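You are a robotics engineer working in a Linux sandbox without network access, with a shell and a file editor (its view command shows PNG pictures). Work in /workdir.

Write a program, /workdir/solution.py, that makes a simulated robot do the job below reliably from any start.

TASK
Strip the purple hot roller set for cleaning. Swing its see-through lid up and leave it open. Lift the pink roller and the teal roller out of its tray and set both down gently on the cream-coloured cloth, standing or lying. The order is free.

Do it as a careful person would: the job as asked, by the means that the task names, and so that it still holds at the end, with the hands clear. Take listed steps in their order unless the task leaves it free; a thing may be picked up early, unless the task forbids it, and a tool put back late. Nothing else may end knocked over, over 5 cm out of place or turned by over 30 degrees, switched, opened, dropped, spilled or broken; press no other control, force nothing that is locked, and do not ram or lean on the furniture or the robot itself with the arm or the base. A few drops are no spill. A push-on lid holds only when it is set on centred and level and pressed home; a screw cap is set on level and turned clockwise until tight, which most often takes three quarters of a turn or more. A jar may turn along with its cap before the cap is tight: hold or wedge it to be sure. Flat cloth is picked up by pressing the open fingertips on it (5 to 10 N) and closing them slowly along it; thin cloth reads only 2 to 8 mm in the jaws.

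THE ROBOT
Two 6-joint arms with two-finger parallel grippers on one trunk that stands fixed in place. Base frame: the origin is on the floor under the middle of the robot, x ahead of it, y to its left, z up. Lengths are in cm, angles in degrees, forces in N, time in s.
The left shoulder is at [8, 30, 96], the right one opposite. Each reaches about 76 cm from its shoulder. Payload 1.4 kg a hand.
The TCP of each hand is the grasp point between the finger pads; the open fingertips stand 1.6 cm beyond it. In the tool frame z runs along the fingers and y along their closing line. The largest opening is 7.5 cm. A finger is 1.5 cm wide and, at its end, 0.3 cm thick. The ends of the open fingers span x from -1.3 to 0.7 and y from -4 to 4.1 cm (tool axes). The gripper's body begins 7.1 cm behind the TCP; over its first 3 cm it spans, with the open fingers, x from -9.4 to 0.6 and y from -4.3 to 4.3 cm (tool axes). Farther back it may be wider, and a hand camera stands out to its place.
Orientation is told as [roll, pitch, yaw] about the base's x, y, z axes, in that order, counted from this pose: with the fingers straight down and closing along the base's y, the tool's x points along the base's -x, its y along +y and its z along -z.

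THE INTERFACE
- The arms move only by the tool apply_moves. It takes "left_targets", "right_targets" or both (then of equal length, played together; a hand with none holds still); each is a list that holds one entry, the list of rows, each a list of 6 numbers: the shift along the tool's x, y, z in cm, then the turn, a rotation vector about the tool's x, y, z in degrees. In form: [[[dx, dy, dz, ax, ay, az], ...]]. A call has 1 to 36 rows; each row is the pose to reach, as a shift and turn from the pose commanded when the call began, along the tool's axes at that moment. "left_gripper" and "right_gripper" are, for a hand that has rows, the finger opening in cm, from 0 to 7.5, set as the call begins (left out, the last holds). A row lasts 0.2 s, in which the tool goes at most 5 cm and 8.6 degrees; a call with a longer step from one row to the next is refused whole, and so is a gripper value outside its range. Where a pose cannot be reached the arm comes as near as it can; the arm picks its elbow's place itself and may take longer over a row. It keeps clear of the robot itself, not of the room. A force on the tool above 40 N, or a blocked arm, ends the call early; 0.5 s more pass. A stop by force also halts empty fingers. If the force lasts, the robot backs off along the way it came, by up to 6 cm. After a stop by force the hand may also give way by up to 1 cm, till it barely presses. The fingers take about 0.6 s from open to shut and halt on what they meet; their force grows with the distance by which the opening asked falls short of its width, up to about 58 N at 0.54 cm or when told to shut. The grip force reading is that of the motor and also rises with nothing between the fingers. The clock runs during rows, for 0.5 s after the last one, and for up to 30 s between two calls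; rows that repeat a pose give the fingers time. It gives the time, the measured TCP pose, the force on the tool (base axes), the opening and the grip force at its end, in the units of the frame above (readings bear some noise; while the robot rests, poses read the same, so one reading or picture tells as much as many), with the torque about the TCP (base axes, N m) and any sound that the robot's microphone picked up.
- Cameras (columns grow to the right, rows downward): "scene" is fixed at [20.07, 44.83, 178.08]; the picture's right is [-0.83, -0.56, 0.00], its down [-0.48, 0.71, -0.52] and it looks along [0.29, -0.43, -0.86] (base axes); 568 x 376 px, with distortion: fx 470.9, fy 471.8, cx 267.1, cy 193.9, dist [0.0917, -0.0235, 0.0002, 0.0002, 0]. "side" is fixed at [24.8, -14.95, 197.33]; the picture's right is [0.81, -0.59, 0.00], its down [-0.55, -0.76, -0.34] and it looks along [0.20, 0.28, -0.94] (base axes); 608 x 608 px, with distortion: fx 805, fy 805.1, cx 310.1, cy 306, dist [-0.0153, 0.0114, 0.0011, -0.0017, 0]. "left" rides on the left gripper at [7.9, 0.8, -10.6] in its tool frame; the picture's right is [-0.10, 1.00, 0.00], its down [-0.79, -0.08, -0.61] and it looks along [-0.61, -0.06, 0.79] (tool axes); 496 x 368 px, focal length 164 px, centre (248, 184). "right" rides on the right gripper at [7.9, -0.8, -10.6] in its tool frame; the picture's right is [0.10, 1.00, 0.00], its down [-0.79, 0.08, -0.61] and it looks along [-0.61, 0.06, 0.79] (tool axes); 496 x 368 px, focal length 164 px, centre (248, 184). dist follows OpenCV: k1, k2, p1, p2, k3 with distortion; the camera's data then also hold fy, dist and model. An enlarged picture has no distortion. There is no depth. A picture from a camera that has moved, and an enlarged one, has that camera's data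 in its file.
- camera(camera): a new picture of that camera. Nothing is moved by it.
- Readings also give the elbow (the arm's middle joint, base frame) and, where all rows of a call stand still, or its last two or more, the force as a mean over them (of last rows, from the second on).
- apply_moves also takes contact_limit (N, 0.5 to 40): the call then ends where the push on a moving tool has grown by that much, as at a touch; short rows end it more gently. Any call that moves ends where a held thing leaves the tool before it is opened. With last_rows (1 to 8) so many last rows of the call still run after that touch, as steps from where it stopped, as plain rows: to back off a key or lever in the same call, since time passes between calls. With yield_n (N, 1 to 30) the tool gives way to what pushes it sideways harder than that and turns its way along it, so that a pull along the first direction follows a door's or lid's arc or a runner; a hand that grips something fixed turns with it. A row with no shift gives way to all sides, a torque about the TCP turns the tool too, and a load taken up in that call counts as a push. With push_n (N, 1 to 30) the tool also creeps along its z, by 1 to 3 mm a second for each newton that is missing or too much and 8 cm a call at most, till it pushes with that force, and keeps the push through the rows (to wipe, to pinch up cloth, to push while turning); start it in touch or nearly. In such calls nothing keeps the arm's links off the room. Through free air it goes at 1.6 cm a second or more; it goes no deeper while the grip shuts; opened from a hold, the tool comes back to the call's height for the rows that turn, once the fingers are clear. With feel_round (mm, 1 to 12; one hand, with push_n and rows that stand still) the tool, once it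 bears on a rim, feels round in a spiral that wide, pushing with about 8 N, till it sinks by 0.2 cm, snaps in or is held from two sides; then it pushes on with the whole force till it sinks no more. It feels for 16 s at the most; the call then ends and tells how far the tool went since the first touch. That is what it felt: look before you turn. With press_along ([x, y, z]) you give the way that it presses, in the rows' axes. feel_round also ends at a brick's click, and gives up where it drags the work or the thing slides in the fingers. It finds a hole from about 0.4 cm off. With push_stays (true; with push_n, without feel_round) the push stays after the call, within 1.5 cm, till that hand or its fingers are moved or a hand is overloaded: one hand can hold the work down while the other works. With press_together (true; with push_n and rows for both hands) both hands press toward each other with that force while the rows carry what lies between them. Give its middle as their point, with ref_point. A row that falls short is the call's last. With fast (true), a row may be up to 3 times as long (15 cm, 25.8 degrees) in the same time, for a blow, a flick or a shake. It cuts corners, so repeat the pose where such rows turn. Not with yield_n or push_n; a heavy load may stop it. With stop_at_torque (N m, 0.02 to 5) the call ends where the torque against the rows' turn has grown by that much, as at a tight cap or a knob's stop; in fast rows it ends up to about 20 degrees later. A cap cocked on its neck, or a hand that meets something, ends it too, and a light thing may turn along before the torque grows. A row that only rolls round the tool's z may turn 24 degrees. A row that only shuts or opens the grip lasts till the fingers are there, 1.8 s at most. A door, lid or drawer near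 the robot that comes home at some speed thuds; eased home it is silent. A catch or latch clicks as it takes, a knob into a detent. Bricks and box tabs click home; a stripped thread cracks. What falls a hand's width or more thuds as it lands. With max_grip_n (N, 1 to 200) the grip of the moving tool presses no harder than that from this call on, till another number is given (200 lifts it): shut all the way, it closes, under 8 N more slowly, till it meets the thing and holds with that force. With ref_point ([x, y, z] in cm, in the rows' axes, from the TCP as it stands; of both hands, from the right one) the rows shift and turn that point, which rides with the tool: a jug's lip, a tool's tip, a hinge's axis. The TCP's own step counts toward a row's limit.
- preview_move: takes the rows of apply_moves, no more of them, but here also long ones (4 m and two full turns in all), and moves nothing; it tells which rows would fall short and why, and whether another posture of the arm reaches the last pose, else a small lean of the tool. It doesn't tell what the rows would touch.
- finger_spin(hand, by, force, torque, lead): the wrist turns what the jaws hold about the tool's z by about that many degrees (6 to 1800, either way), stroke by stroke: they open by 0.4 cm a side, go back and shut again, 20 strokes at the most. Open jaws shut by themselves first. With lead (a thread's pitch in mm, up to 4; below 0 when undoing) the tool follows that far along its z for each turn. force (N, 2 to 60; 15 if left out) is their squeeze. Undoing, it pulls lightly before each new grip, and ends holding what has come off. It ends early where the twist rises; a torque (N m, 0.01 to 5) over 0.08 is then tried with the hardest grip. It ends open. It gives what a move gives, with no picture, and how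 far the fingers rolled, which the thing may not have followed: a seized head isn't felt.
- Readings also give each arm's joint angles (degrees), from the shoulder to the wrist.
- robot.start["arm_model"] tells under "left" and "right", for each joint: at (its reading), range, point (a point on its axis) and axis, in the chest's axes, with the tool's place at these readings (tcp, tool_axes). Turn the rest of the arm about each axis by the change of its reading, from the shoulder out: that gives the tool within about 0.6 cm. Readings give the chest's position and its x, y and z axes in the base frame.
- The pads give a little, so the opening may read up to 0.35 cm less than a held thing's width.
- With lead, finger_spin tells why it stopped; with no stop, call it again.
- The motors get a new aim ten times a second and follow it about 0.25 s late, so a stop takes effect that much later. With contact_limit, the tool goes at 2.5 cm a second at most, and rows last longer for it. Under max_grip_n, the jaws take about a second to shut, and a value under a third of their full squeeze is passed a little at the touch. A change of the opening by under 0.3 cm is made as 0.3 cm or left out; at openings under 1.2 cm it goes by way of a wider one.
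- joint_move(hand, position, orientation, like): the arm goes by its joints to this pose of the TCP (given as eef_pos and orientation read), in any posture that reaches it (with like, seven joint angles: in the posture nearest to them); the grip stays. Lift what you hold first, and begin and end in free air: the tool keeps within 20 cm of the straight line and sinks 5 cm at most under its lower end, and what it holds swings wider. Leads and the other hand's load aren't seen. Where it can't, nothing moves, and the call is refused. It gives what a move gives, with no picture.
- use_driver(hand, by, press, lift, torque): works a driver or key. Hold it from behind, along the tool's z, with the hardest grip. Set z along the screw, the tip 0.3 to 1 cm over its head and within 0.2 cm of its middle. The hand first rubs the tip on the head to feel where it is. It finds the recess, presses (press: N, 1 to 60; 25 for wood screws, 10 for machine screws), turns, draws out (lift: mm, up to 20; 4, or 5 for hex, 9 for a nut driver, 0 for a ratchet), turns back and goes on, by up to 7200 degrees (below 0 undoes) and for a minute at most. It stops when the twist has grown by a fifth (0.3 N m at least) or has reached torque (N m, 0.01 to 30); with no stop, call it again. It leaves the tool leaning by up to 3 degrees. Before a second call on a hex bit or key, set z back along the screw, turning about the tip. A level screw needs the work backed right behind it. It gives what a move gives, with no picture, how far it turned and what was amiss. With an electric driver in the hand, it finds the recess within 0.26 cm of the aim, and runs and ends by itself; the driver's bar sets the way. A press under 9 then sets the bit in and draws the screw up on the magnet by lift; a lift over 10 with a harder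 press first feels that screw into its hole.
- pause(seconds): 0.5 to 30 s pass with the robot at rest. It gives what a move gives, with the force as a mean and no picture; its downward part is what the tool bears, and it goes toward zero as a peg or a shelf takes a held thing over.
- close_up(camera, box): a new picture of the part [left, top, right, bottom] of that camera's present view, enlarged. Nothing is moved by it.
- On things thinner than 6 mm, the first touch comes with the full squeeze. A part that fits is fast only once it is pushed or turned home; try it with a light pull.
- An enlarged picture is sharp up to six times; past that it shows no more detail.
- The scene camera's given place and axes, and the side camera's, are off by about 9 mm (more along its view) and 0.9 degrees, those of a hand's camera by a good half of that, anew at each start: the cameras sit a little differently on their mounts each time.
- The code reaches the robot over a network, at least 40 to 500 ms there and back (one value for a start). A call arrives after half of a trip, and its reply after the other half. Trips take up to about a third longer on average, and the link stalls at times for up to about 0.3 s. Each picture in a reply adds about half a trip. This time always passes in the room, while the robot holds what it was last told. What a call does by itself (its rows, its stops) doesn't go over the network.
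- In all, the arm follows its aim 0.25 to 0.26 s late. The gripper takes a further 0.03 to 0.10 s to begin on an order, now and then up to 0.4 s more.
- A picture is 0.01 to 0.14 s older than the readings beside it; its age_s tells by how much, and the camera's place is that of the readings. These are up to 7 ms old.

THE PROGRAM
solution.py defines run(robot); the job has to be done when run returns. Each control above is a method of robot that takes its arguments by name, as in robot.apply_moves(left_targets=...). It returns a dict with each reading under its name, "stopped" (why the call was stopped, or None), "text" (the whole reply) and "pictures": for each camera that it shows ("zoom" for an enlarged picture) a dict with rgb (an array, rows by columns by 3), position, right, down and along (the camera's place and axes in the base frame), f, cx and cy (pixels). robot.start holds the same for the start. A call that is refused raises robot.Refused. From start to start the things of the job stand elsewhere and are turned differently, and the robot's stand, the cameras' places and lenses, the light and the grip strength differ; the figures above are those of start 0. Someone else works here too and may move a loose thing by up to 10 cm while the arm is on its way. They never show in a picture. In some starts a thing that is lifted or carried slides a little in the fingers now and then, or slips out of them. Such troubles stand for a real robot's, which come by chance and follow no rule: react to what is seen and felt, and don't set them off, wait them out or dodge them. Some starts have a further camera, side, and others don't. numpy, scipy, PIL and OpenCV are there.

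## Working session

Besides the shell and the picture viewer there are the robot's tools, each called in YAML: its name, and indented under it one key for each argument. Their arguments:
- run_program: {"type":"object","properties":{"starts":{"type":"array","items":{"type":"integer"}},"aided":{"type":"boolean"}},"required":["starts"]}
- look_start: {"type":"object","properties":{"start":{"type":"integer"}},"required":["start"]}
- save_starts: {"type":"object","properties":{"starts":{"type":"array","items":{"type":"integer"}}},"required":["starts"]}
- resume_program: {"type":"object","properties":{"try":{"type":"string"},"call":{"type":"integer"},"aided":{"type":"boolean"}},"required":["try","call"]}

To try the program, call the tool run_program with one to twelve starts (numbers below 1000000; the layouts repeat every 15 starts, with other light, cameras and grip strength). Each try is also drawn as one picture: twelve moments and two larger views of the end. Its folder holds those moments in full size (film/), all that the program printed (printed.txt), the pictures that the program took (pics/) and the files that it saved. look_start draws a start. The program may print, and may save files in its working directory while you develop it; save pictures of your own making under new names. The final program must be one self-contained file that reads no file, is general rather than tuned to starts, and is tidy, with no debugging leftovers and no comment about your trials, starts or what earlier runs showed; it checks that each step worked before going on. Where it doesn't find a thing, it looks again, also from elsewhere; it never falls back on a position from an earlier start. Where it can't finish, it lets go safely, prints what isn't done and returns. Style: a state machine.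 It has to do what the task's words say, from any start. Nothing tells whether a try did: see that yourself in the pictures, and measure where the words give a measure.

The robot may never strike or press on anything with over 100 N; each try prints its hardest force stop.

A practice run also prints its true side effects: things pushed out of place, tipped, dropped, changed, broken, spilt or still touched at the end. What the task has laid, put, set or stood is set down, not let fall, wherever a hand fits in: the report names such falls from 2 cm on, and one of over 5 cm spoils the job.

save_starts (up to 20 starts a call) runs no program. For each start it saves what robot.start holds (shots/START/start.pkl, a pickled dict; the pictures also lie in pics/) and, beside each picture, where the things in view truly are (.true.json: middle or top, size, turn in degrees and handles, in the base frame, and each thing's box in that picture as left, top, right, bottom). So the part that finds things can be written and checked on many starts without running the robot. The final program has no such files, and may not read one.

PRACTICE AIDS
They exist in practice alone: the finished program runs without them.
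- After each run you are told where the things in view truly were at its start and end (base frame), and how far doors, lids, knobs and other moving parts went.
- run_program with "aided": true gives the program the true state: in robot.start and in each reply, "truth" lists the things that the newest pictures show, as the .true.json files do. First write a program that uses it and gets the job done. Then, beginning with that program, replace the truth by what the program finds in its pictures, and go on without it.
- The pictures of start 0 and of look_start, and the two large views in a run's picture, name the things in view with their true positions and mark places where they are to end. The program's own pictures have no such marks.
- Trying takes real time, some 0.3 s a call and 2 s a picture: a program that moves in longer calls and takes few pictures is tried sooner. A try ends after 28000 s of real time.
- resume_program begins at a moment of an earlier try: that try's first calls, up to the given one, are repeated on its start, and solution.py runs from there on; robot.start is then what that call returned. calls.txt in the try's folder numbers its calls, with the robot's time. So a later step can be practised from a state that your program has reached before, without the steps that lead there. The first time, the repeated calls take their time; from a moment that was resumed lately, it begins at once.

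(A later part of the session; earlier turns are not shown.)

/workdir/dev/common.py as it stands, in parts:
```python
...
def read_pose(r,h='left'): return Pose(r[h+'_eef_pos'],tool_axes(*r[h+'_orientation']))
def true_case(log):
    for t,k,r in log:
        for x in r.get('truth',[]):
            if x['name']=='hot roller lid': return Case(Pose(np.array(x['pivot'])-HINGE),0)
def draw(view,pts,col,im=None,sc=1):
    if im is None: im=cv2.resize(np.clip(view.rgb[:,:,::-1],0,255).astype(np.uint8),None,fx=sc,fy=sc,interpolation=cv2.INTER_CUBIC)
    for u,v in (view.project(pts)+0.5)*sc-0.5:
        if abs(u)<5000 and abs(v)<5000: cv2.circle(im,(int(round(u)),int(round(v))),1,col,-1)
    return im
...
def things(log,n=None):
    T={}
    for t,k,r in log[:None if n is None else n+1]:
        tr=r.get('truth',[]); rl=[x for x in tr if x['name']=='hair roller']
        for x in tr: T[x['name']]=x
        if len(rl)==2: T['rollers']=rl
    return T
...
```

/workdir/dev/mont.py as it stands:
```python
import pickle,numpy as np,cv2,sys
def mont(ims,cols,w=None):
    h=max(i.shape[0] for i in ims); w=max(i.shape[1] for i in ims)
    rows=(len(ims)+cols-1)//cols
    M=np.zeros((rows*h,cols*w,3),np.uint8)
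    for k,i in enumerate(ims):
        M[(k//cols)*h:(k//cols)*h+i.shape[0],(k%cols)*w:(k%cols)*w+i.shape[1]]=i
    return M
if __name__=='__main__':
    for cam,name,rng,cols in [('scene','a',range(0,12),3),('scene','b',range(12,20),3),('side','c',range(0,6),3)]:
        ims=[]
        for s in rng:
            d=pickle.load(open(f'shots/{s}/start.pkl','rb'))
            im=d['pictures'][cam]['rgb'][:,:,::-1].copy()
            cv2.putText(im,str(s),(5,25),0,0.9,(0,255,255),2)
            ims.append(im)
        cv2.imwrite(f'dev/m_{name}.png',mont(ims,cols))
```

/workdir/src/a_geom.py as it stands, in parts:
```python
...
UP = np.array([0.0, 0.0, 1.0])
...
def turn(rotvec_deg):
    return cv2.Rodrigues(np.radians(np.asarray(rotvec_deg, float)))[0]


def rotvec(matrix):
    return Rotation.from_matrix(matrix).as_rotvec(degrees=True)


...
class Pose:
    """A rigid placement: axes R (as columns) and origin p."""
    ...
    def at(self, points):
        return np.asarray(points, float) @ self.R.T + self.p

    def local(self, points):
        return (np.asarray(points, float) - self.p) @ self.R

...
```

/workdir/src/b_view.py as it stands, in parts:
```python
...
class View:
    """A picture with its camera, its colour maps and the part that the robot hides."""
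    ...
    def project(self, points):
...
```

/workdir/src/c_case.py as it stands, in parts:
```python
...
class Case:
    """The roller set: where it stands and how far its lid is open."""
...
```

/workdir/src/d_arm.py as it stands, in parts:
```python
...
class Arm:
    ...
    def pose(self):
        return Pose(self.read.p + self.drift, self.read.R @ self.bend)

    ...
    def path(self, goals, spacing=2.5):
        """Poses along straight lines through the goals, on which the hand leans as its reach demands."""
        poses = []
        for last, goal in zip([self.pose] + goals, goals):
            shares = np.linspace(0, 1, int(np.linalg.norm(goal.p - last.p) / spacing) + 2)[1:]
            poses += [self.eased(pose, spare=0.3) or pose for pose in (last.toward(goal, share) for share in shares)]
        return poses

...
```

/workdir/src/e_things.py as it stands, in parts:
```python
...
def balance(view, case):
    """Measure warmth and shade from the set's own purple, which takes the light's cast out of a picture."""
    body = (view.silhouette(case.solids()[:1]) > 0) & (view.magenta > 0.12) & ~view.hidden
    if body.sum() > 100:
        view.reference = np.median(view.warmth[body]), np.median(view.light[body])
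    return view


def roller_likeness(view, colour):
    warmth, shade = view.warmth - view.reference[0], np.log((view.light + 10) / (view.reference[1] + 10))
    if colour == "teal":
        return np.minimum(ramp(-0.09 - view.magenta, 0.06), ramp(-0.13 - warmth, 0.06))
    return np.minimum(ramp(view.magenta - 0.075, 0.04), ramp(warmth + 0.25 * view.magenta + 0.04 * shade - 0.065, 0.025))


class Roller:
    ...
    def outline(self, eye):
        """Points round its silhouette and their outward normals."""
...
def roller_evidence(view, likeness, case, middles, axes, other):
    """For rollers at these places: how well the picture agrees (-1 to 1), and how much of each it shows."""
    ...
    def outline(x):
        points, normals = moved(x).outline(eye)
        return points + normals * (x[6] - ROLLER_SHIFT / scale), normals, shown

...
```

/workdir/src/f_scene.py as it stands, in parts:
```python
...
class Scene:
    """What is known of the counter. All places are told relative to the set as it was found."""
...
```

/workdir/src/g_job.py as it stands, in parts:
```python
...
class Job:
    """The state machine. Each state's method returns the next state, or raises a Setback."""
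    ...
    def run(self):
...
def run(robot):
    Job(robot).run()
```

View /workdir/runs/010_start1/film.png

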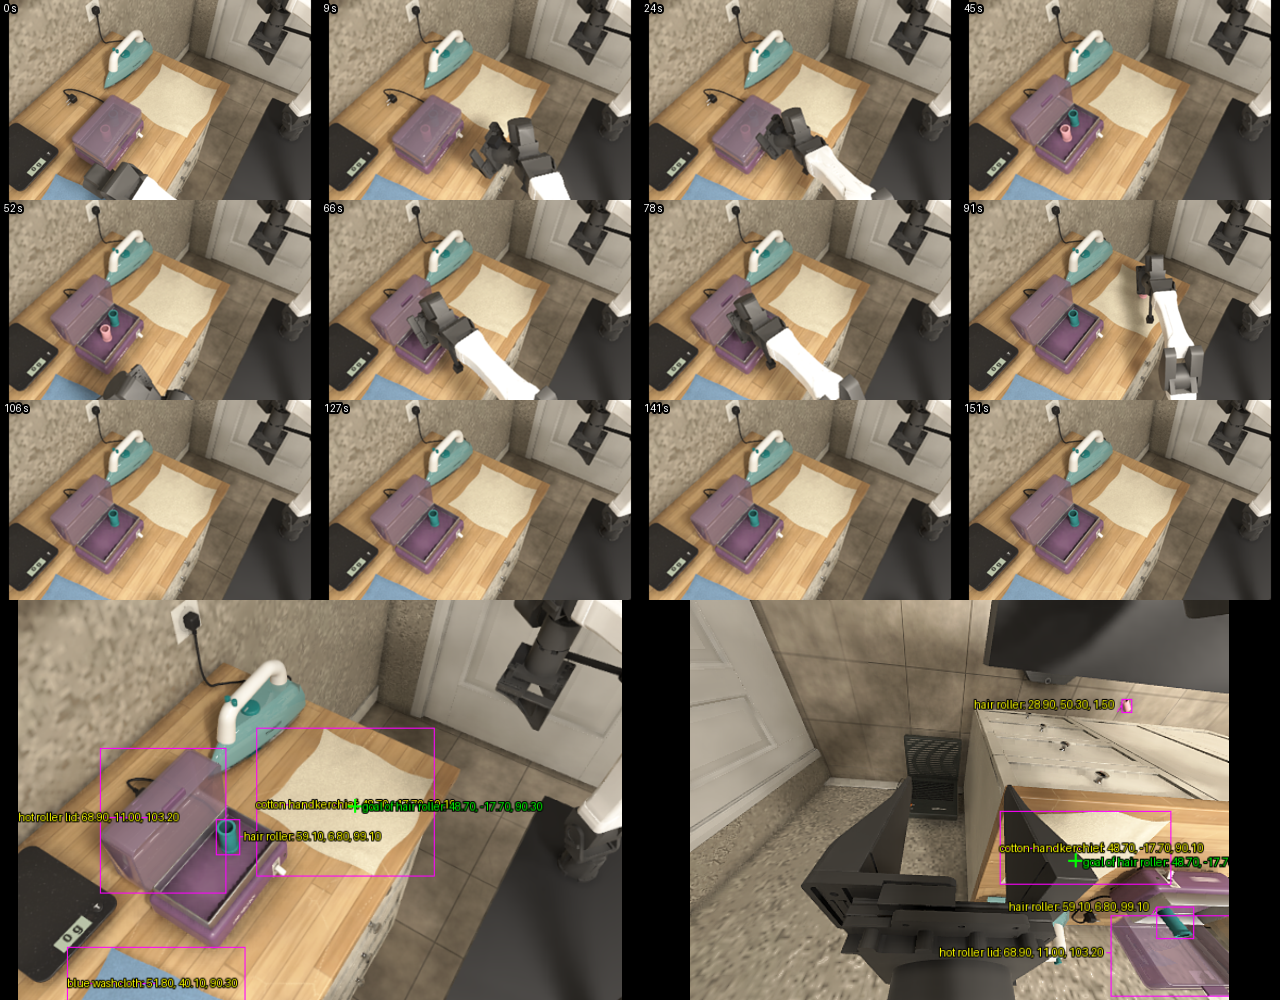

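```bash
cd /workdir && cat > dev/t15.py <<'E'
from common import *
log=pickle.load(open('runs/010_start1/log.pkl','rb'))
print(log[45][2]['text'][:600]); print('----'); print(log[48][2]['text'][:400])
for n,(t,k,r) in enumerate(log[:46]):
    if t in('camera','close_up'): print(n,t,k, list(r['pictures']))
E
cd dev && cd .. && python3 dev/t15.py; ls runs/010_start1/pics | head -40; grep -v ' fit ' runs/010_start1/notes.txt | cut -c1-200 | grep held | tail -9
```

```text
time_s: 102.7
left_eef_pos: [24.31, 31.33, 98.46]
left_orientation: [1.7, -52.9, 30.3]
left_wrist_force: [-0.5, -4.9, 3.1]
left_moment: [0.03, -0.06, 0.07]
left_width: 2.99
left_finger_force: 14.9
left_joint angles: [25.3, -50.9, 0.0, 142.3, 53.4, 132.5, 42.4]
left_elbow: [-10.71, 37.91, 112.7]
left hand out of reach, approached as far as the arm can: row 10 (row 10: the arm would meet the robot's body; short by 0.8 cm and 1.0 degrees)
right_eef_pos: [23.68, -46.25, 103.46]
right_orientation: [-0.4, 0.0, -0.2]
right_wrist_force: [-0.4, 1.1, 0.3]
right_moment: [-0.02, -0.02, 0.0]
right_width: 7
----
time_s: 106.4
left_eef_pos: [23.09, 33.54, 99.81]
left_orientation: [2.6, -52.7, 32.9]
left_wrist_force: [0.3, -2.6, 1.3]
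left_moment: [0.02, 0.02, 0.03]
left_width: 2.99
left_finger_force: 14.3
left_joint angles: [18.1, -54.1, 0.0, 139.9, 56.7, 130.2, 38.1]
left_elbow: [-12.4, 36.01, 111.49]
left hand out of reach, approached as far as the arm can: row 3 (row 3: the arm would meet the robot's bod
2 camera {'camera': 'scene'} ['scene']
3 camera {'camera': 'side'} ['side']
5 close_up {'camera': 'left', 'box': [124, 77, 372, 261]} ['zoom']
7 close_up {'camera': 'left', 'box': [122, 80, 370, 264]} ['zoom']
10 close_up {'camera': 'left', 'box': [124, 80, 372, 264]} ['zoom']
12 close_up {'camera': 'left', 'box': [115, 73, 378, 268]} ['zoom']
20 camera {'camera': 'left'} ['left']
22 camera {'camera': 'scene'} ['scene']
23 camera {'camera': 'side'} ['side']
25 camera {'camera': 'left'} ['left']
27 close_up {'camera': 'left', 'box': [57, 0, 402, 255]} ['zoom']
31 close_up {'camera': 'left', 'box': [55, 0, 399, 254]} ['zoom']
36 close_up {'camera': 'left', 'box': [47, 0, 428, 282]} ['zoom']
39 close_up {'camera': 'left', 'box': [122, 88, 370, 272]} ['zoom']
41 close_up {'camera': 'left', 'box': [122, 87, 370, 271]} ['zoom']
42 camera {'camera': 'scene'} ['scene']
43 camera {'camera': 'side'} ['side']
000_left.json
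000_left.png
000_right.json
000_right.png
000_scene.json
000_scene.png
000_side.json
000_side.png
002_scene.json
002_scene.png
003_side.json
003_side.png
006_zoom.json
006_zoom.png
008_zoom.json
008_zoom.png
012_zoom.json
012_zoom.png
014_zoom.json
014_zoom.png
025_left.json
025_left.png
028_scene.json
028_scene.png
029_side.json
029_side.png
032_left.json
032_left.png
035_zoom.json
035_zoom.png
040_zoom.json
040_zoom.png
046_zoom.json
046_zoom.png
050_zoom.json
050_zoom.png
053_zoom.json
053_zoom.png
054_scene.json
054_scene.png
56 held l p[ 21.89  38.78 104.63] o[  1. -51.  42.] lag[ 0.01  0.06 -0.87] w2.98 F[-0. -2. -4.] [1.68 0.09 1.82] [-0.79 -0.02 -0.61] -> [1.67 0.04 1.83] [-0.79  0.01 -0.62] 0.84
59 held l p[ 20.64  41.84 104.9 ] o[ -0. -52.  47.] lag[ 0.16  0.09 -0.79] w2.98 F[-0. -2. -2.] [1.67 0.04 1.83] [-0.79  0.01 -0.62] -> [1.67 0.02 1.87] [-0.81 -0.03 -0.58] 0.81
62 held l p[ 19.68  44.08 104.86] o[ -1. -53.  51.] lag[ 0.06 -0.01 -0.86] w2.98 F[-1.  0. -3.] [1.67 0.02 1.87] [-0.81 -0.03 -0.58] -> [1.63 0.04 1.88] [-0.79  0.03 -0.61] 0.77
65 held l p[ 18.98  45.81 104.65] o[ -1. -52.  54.] lag[ 0.15  0.16 -0.78] w2.98 F[-0. -0. -2.] [1.63 0.04 1.88] [-0.79  0.03 -0.61] -> [1.68 0.12 1.82] [-0.79  0.   -0.61] 0.65
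68 held l p[ 18.43  47.29 103.85] o[  0. -52.  56.] lag[-0.01  0.1  -1.01] w2.98 F[-1. -0. -3.] [1.68 0.12 1.82] [-0.79  0.   -0.61] -> [1.69 0.05 1.83] [-0.8   0.03 -0.6 ] 0.70
71 held l p[ 18.14  47.81 104.01] o[  0. -53.  56.] lag[ 0.08  0.12 -0.76] w2.98 F[-0. -1. -3.] [1.69 0.05 1.83] [-0.8   0.03 -0.6 ] -> [1.68 0.07 1.85] [-0.8   0.04 -0.6 ] 0.67
74 held l p[ 18.05  48.01 104.13] o[  0. -54.  57.] lag[ 0.11  0.09 -0.87] w2.98 F[-1.  1. -0.] [1.68 0.07 1.85] [-0.8   0.04 -0.6 ] -> [1.71 0.06 1.87] [-0.82  0.04 -0.57] 0.71
77 held l p[ 17.96  48.26 104.14] o[ -0. -54.  57.] lag[ 0.11  0.07 -0.81] w2.98 F[-0.  1. -2.] [1.71 0.06 1.87] [-0.82  0.04 -0.57] -> [1.72 0.07 1.89] [-0.83  0.04 -0.55] 0.65
80 held l p[ 17.8   48.3  104.54] o[  0. -55.  57.] lag[ 0.04  0.08 -0.82] w2.98 F[ 1.  0. -1.] [1.72 0.07 1.89] [-0.83  0.04 -0.55] -> [1.69 0.03 1.94] [-0.84  0.03 -0.54] 0.74
```

```bash
cd /workdir && cat > dev/t15.py <<'E'
from common import *
log=pickle.load(open('runs/010_start1/log.pkl','rb'))
ims=[]
F=pickle.load(open('runs/010_start1/fits.pkl','rb'))
for n in (20,22,23,25,27,39):
    r=log[n][2]['pictures']; p=list(r.values())[0]; v=View(p)
    f=[f for f in F if f[0]==n]
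    if n in (22,23): f=[f for f in F if f[0]==23][n-22:]
    if f and n!=25:
        f=f[0]; v.pose=Pose(f[1],f[2]); balance(v,Case(Pose(f[3],f[4]),f[5]))
    t=roller_likeness(v,'teal')
    m=(v.magenta<-0.1)
    print(n,v.reference,m.sum(), np.percentile(v.magenta[m],[10,50,90]) if m.any() else '', np.percentile(v.warmth[m],[10,50,90]) if m.any() else '')
    im=np.clip(v.rgb[:,:,::-1],0,255).astype(np.uint8)
    tt=cv2.cvtColor(((t+1)*127).astype(np.uint8),cv2.COLOR_GRAY2BGR)
    ims.append(cv2.resize(np.hstack([im,tt]),(900,int(450*im.shape[0]/im.shape[1]))))
ims=[cv2.copyMakeBorder(i,0,450-i.shape[0],0,0,0) if i.shape[0]<450 else i for i in ims]
cv2.imwrite('dev/v.png',np.vstack([np.hstack(ims[i:i+2]) for i in (0,2,4)]))
E
python3 dev/t15.py
```

```text
20 (np.float32(0.047193073), np.float32(74.621704)) 367 [-0.2  -0.18 -0.12] [-0.2  -0.19 -0.12]
22 (np.float32(0.021775894), np.float32(107.102776)) 772 [-0.25 -0.2  -0.12] [-0.24 -0.2  -0.11]
23 (np.float32(0.06423398), np.float32(68.41159)) 862 [-0.24 -0.19 -0.13] [-0.16 -0.13 -0.08]
25 (np.float32(0.006680634), np.float32(81.32024)) 212 [-0.2  -0.18 -0.11] [-0.21 -0.19 -0.12]
27 (np.float32(0.042690642), np.float32(97.60777)) 1451 [-0.21 -0.19 -0.14] [-0.2  -0.19 -0.14]
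39 (np.float32(-0.013208102), np.float32(88.443214)) 6534 [-0.22 -0.21 -0.17] [-0.22 -0.21 -0.16]
```

View /workdir/dev/v.png

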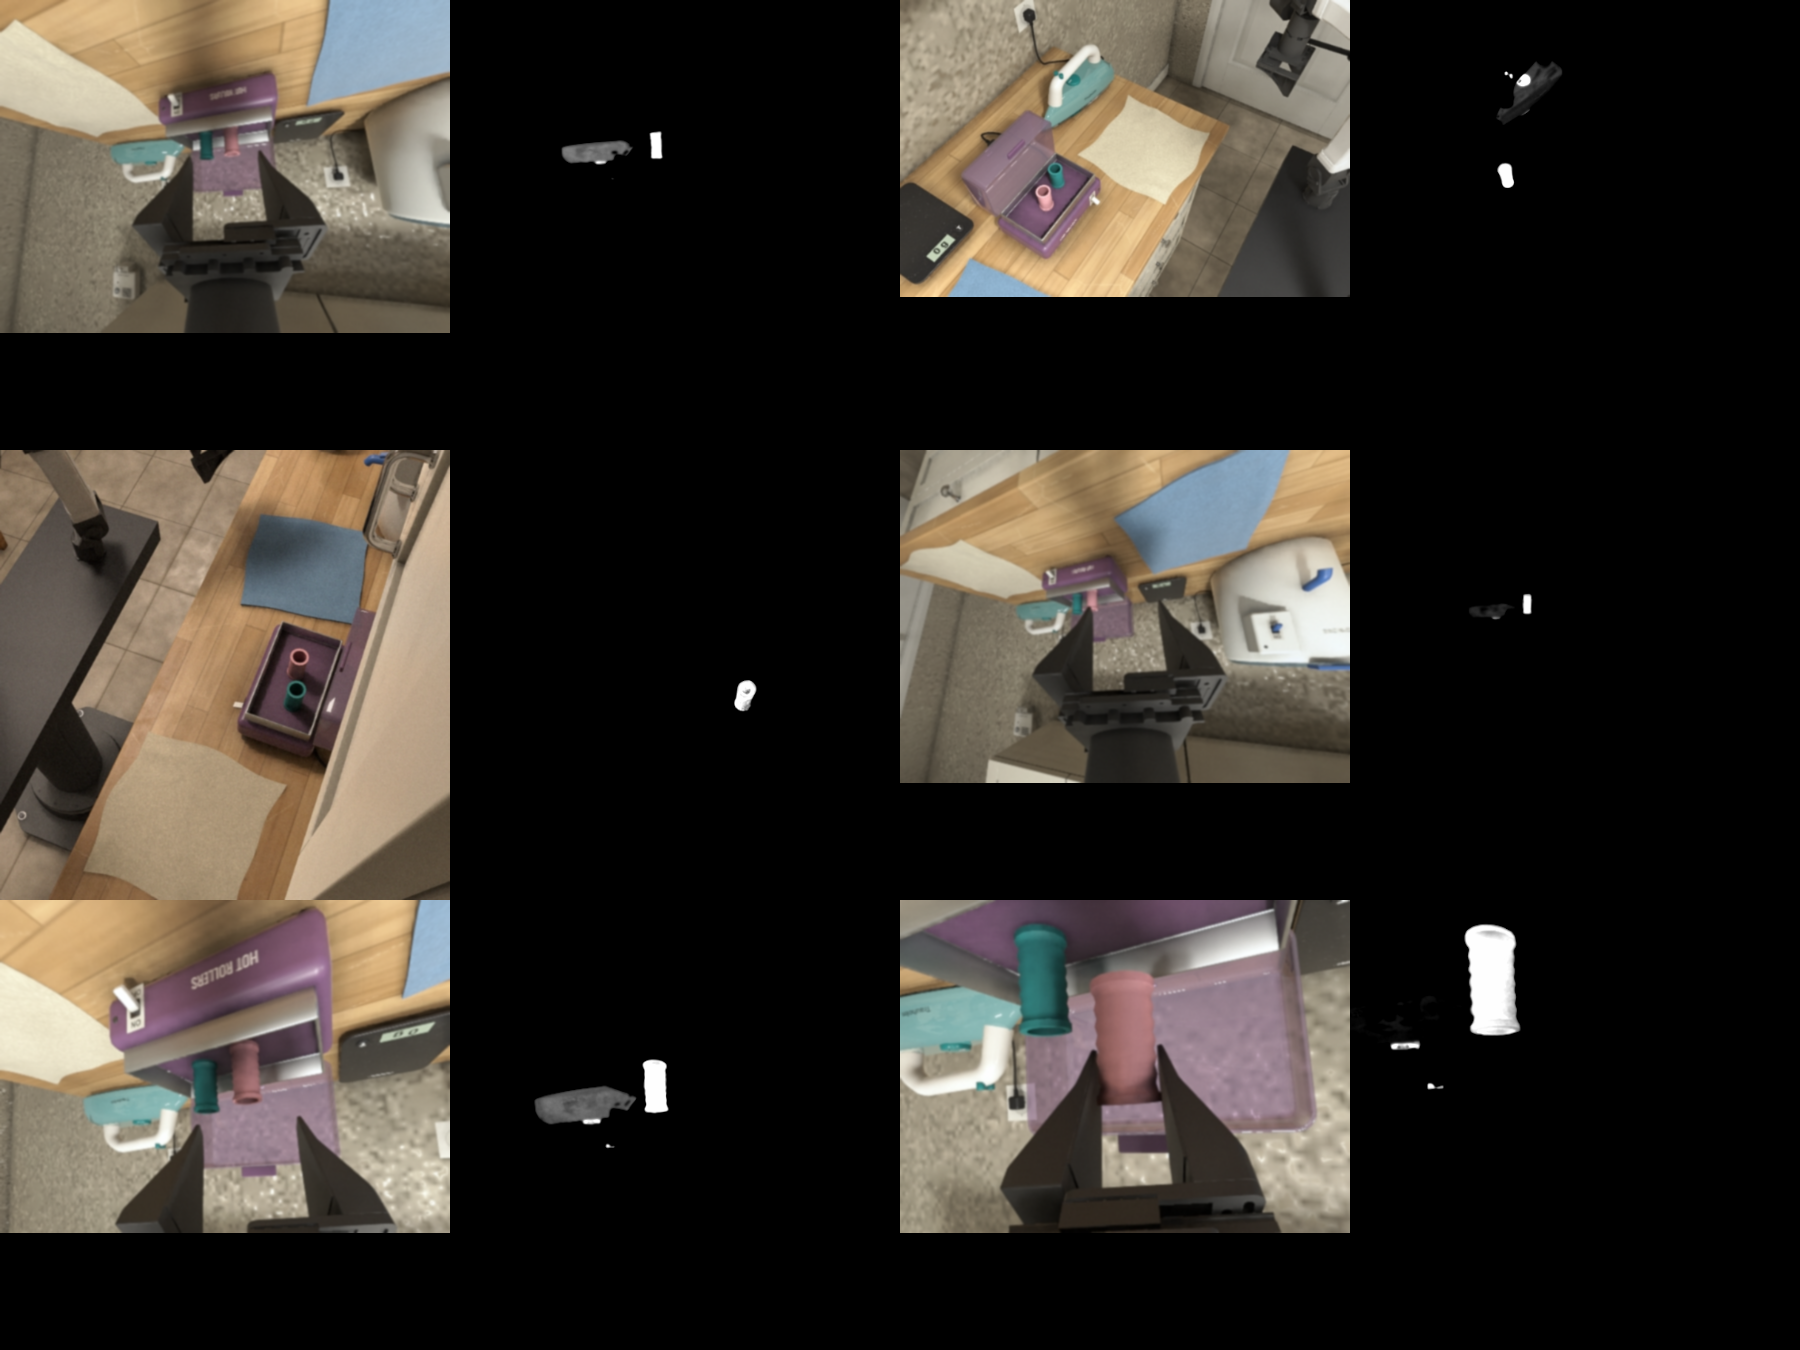

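```bash
cd /workdir && cat > dev/replay.py <<'E'
"""Replays a logged run against the present sources, as long as the calls come in the same order."""
from common import *
import common
class Stop(Exception): pass
class Replay:
    class Refused(Exception): pass
    def __init__(s,log,until): s.log=log; s.n=0; s.start=log[0][2]; s.until=until
    def __getattr__(s,name):
        def g(**k):
            s.n+=1
            if s.n>s.until or s.n>=len(s.log) or s.log[s.n][0]!=name: raise Stop()
            return s.log[s.n][2]
        return g
def replay(run,until):
    log=pickle.load(open(run+'/log.pkl','rb')); job=Job(Replay(log,until))
    try: job.run()
    except Stop: pass
    return job,log
E
cat > dev/t15.py <<'E'
from replay import *
import common
got=[]
orig=common.Scene.find_rollers
def spy(s,f,n): got.append((list(f),list(n))); orig(s,f,n)
common.Scene.find_rollers=spy
job,log=replay('runs/010_start1',23)
f,n=got[0]; case=job.scene.case; tc=true_case(log)
T=things(log,23)
ims=[]
for v in f+n:
  for col,r in zip(('pink','teal'),T['rollers']):
    m=case.pose.at(tc.pose.local(r['middle'])); like=roller_likeness(v,col)
    print(col,m,roller_evidence(v,like,case,m[None],UP[None],None))
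    R=Roller(col,m,UP); c=v.project(m).astype(int)
    im=draw(v,R.outline(v.pose.p)[0],(0,255,255),sc=6)
    ims.append(im[6*(c[1]-30):6*(c[1]+30),6*(c[0]-25):6*(c[0]+25)])
cv2.imwrite('dev/v.png',np.hstack(ims))
E
python3 dev/t15.py
```

```text
Traceback (most recent call last):
  File "/workdir/dev/t15.py", line 13, in <module>
    m=case.pose.at(tc.pose.local(r['middle'])); like=roller_likeness(v,col)
                                 ~^^^^^^^^^^
KeyError: 'middle'
```

```bash
cd /workdir && python3 - <<'E'
import sys; sys.path.insert(0,'dev')
from common import *
log=pickle.load(open('runs/010_start1/log.pkl','rb'))
print(things(log,23)['rollers'])
E
cat dev/t12.py
```

```text
[{'name': 'hair roller', 'centre': [57.7, 12.8, 99.1], 'size': [3.2, 3.0, 6.0], 'yaw': -73.0, 'tilt': 0, 'foot_top_z': [96.1, 102.1]}, {'name': 'hair roller', 'centre': [59.1, 6.8, 99.1], 'size': [3.2, 3.0, 6.0], 'yaw': -112.0, 'tilt': 0, 'foot_top_z': [96.1, 102.1]}]
from common import *
ims=[]
E=[]
for run in RUNS:
    H,X,oc,T=open_views(run); C=np.array([r['centre'] for r in T['rollers']])
    for name,views in (('scene',X[:1]),('hand',H[:1]),('all',X+H[:1])):
        o=[];other=None;t0=time.time()
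        for col in('teal','pink'):
            r=find_roller(col,views,oc,other); other=r; v=last['roller']
            o.append('%s %.2f/%.2f %s'%(col,v[3][0],v[3][1:].max(),None if r is None else (r.middle-C[np.argmin(np.linalg.norm(C-r.middle,axis=1))])[:2]))
            if name=='all' and r is not None:
                c=C[np.argmin(np.linalg.norm(C-r.middle,axis=1))]
                for h in H:
                    q,sh=refine_roller(h,r,oc,[.6,.6,.1,.5,.5,.5]); ray=unit((c-h.pose.p)*[1,1,0]); d=q.middle-c
                    E.append((col=='pink',d@ray,np.cross(ray,d)[2],d[2],sh,np.linalg.norm(c-h.pose.p)))
        if name!='hand': print(run[9:],name,*o)
    for v in (H[2],X[0]):
        im=np.dstack([roller_likeness(v,'teal')*127+128,v.light*.5,roller_likeness(v,'pink')*127+128]).astype(np.uint8); ims.append(cv2.resize(im,(372,276)))
E=np.array(E)
for k in(0,1): e=E[(E[:,0]==k)&(E[:,4]>.6)]; print(len(e),(E[:,0]==k).sum(),e.mean(0),e.std(0),abs(e).max(0))
cv2.imwrite('dev/v.png',mont(ims,4))
```

```bash
cd /workdir && sed -i "s/r\['middle'\]/r['centre']/" dev/t15.py && python3 dev/t15.py
```

```text
pink [ 58.6   12.95 100.89] (array([0.98]), array([1.]))
teal [ 60.09   6.97 100.89] (array([0.88]), array([1.]))
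pink [ 58.6   12.95 100.89] (array([-0.21]), array([1.]))
teal [ 60.09   6.97 100.89] (array([-0.74]), array([1.]))
pink [ 58.6   12.95 100.89] (array([0.48]), array([1.]))
teal [ 60.09   6.97 100.89] (array([0.29]), array([1.]))
```

View /workdir/dev/v.png

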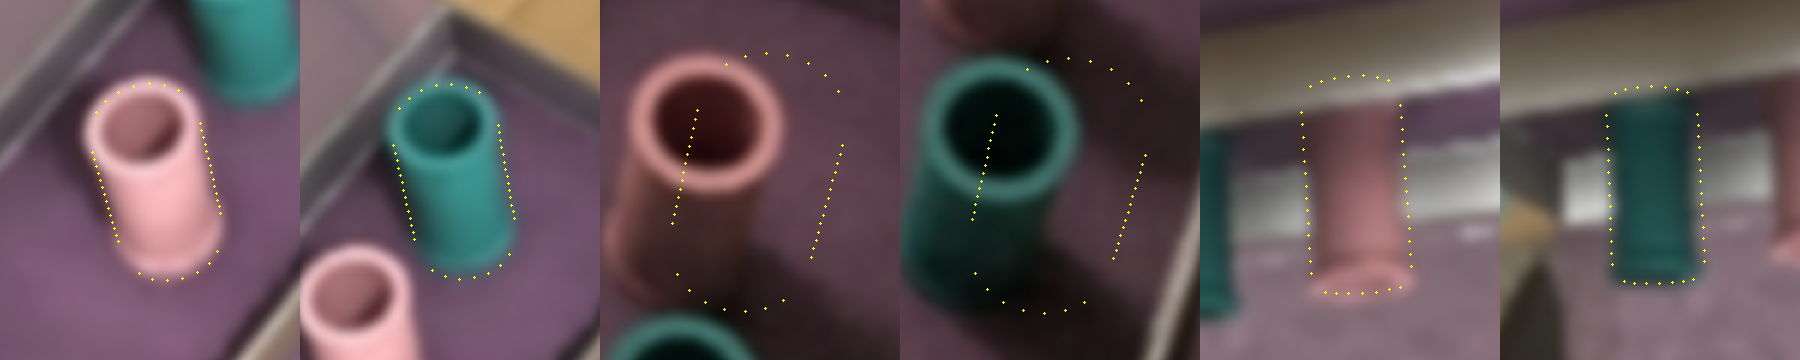

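```bash
cd /workdir && grep ' fit ' runs/010_start1/notes.txt | head -14
```

```text
3 fit view case[58.93 11.16 91.79] yaw0.9 lid0.1 0.97 0.89
3 fit view case[57.55 10.31 92.11] yaw0.4 lid0.2 0.76 0.84
5 fit view case[58.6  10.95 90.87] yaw0.9 lid0.1 0.95 0.90
7 fit view case[58.92 11.39 91.7 ] yaw1.5 lid0.0 0.95 0.88
10 fit view case[58.85 11.11 91.72] yaw0.5 lid0.0 0.87 0.92
12 fit view case[58.9  11.09 91.69] yaw0.9 lid0.0 0.80 0.95
20 fit view case[59.2  11.21 91.85] yaw1.3 lid84.8 0.85 0.56
23 fit view case[59.01 11.08 91.48] yaw0.7 lid88.0 0.95 0.85
23 fit view case[60.61 10.58 91.63] yaw-0.5 lid-31.2 0.40 0.59
27 fit view case[58.84 11.22 91.87] yaw0.9 lid86.9 0.78 0.64
31 fit view case[59.04 10.97 91.75] yaw0.3 lid86.9 0.87 0.61
36 fit view case[59.05 11.31 91.87] yaw1.0 lid83.5 0.78 0.53
```

```bash
cd /workdir && grep -v ' fit ' runs/010_start1/notes.txt | cut -c1-200 | tail -12; python3 - <<'E'
import sys; sys.path.insert(0,'dev')
from common import *
log=pickle.load(open('runs/010_start1/log.pkl','rb'))
for n in range(78,len(log)):
    t,k,r=log[n]; print(n,t,r.get('stopped'),r.get('left_width'),[l for l in r['text'].split('\n') if not l.startswith(('left_','right_','chest','time'))][:3])
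E
```

```text
78 state RECOVER
79 move l p[ 17.8   48.3  104.54] o[  0. -55.  57.] lag[ 0.04  0.08 -0.82] w2.98 F[ 1.  0. -1.] 3 {}
79 state SET_DOWN
80 held l p[ 17.8   48.3  104.54] o[  0. -55.  57.] lag[ 0.04  0.08 -0.82] w2.98 F[ 1.  0. -1.] [1.72 0.07 1.89] [-0.83  0.04 -0.55] -> [1.69 0.03 1.94] [-0.84  0.03 -0.54] 0.74
80 spot -0.09 pose[17.49 48.13 97.51] o[  0. -57.  58.]
80 route 1 2.50 2.00
81 move l p[ 17.67  48.12 103.14] o[  0. -56.  58.] lag[ 0.18 -0.01  2.63] w2.98 F[-0.  0.  3.] 5 {}
81 setback the left arm stopped: out of reach
81 state GIVE_UP
82 move l p[ 17.67  48.11 103.14] o[  0. -56.  58.] lag[ 0.   -0.01  0.  ] w2.98 F[-1. -0.  2.] 1 {}
82 route 1 5.76 2.00
83 move l p[ 26.55  46.57 105.07] o[  0. -20.  39.] lag[-0.1   0.18 -0.7 ] w6.98 F[-0. -1. -0.] 9 {'left_gripper': 7.0}
78 apply_moves None 2.98 ["left hand out of reach, approached as far as the arm can: row 2 (row 2: the arm would meet the robot's body; short by 0.7 cm and 1.0 degrees)", "left joints allow a turn about the tool's z of: [130.0, -130.0]"]
79 apply_moves None 2.98 ["left joints allow a turn about the tool's z of: [130.0, -130.0]"]
80 close_up None None ['2.00 times; it has an f, cx and cy of its own']
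81 apply_moves None 2.98 ["left hand out of reach, approached as far as the arm can: row 2 (row 2: the arm would meet the robot's body; short by 0.8 cm and 0.0 degrees)", "left joints allow a turn about the tool's z of: [130.0, -130.0]"]
82 apply_moves None 2.98 ["left hand out of reach, approached as far as the arm can: row 1 (row 1: the arm would meet the robot's body; short by 0.5 cm and 0.0 degrees)", "left joints allow a turn about the tool's z of: [130.0, -130.0]"]
83 apply_moves None 6.98 ["left joints allow a turn about the tool's z of: [120.0, -120.0]", 'heard: thud']
```

```bash
cd /workdir && cat > dev/t16.py <<'E'
from common import *
import sys
for run in sys.argv[1:]:
    log=pickle.load(open(run+'/log.pkl','rb')); prev=log[0][2]; aim={s:read_pose(prev,s) for s in('left','right')}
    for n,(t,k,r) in enumerate(log):
        if t!='apply_moves': continue
        s='left' if 'left_targets' in k else 'right'; rows=k[s+'_targets'][0]; row=np.array(rows[-1])
        new=aim[s]@Pose(row[:3],turn(row[3:])); d=new.p-aim[s].p; dr=rotvec(new.R@aim[s].R.T); aim[s]=new
        act=read_pose(r,s).p-read_pose(prev,s).p
        if r['stopped'] or 'out of reach' in r['text']: aim[s]=read_pose(r,s)
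        if 0.05<np.linalg.norm(d)<1.5: print(run[5:],n,len(rows),'cmd',d,np.round(dr,1),'act',act,'lag',read_pose(r,s).p-new.p,'dq',np.delete(np.array(r[s+'_joint angles'])-prev[s+'_joint angles'],2))
        prev=r
E
python3 dev/t16.py runs/010_start1 runs/009_start{3,4,7,8} | cut -c1-200 | head -50
```

```text
010_start1 9 2 cmd [ 0.29  0.03 -0.33] [ 0.1 -0.1  0.1] act [ 0.25  0.01 -0.2 ] lag [-0.37 -0.05  0.  ] dq [-0.1  0.6  0.  -0.7  0.  -0.5]
010_start1 29 2 cmd [ 0.34 -0.18 -0.37] [ 0.2 -0.6  0.1] act [ 0.46 -0.21  0.12] lag [-0.27  0.17  0.39] dq [ 0.2  0.3  0.  -1.5  0.3  0. ]
010_start1 30 2 cmd [-0.07  0.01 -0.47] [ 0.3  0.5 -0.1] act [ 0.06 -0.05 -0.34] lag [-0.14  0.11  0.52] dq [ 0.1  0.5  0.   0.   0.3 -0.1]
010_start1 32 2 cmd [ 0.    0.16 -0.49] [-1.5 -1.3 -1.1] act [ 0.06 -0.21 -1.6 ] lag [-0.08 -0.25 -0.58] dq [-0.3 -0.4  4.3 -4.3 -1.8 -0.6]
010_start1 33 3 cmd [-0.12  0.29  1.12] [-0.  -0.5  0.7] act [-0.07  0.28  0.66] lag [-0.03 -0.27 -1.04] dq [-0.2 -0.7 -0.2  0.4  0.2  0. ]
010_start1 35 2 cmd [ 0.38 -0.1  -0.43] [0.2 0.5 0.3] act [ 0.5  -0.18 -0.34] lag [-0.4  -0.18  0.11] dq [ 0.   1.4 -1.3  0.   0.   0.1]
010_start1 82 1 cmd [ 0.   0.  -0.5] [0. 0. 0.] act [ 0.   -0.01  0.  ] lag [ 0.   -0.01  0.5 ] dq [0.  0.1 0.  0.  0.  0. ]
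009_start3 10 2 cmd [ 0.09 -0.06 -0.79] [ 0.2  0.3 -0.2] act [ 0.2  -0.16 -0.58] lag [ 0.02 -0.03  0.58] dq [ 0.   0.9  0.  -0.6 -0.1 -0.1]
009_start3 12 2 cmd [-0.21  0.17 -0.35] [-0.1  1.1 -0.4] act [-0.11  0.01 -0.17] lag [ 0.12 -0.19  0.76] dq [-0.1  0.1  0.   0.3 -0.5 -0.1]
009_start3 14 2 cmd [0.19 0.08 0.3 ] [-0.2 -0.2  0. ] act [0.12 0.06 0.19] lag [-0.22 -0.17  0.16] dq [-0.1  0.2 -0.9  0.8 -0.1 -0.1]
009_start4 10 2 cmd [ 0.36  0.02 -0.58] [-0.  -0.1 -0.2] act [ 0.47  0.02 -0.58] lag [-0.3  -0.02  0.15] dq [-0.4  1.  -0.2 -0.9 -0.3 -0.2]
009_start7 9 2 cmd [ 0.39 -0.06 -0.32] [-0.2 -0.2  0.1] act [ 0.37  0.01 -0.37] lag [-0.45  0.13 -0.2 ] dq [-0.3  0.9  0.  -1.  -0.2  0. ]
009_start8 9 2 cmd [ 0.22 -0.14 -0.45] [ 0.1 -0.1 -0.2] act [ 0.14 -0.14 -0.34] lag [-0.32  0.15  0.11] dq [ 0.   0.6  0.  -0.5  0.   0. ]
```

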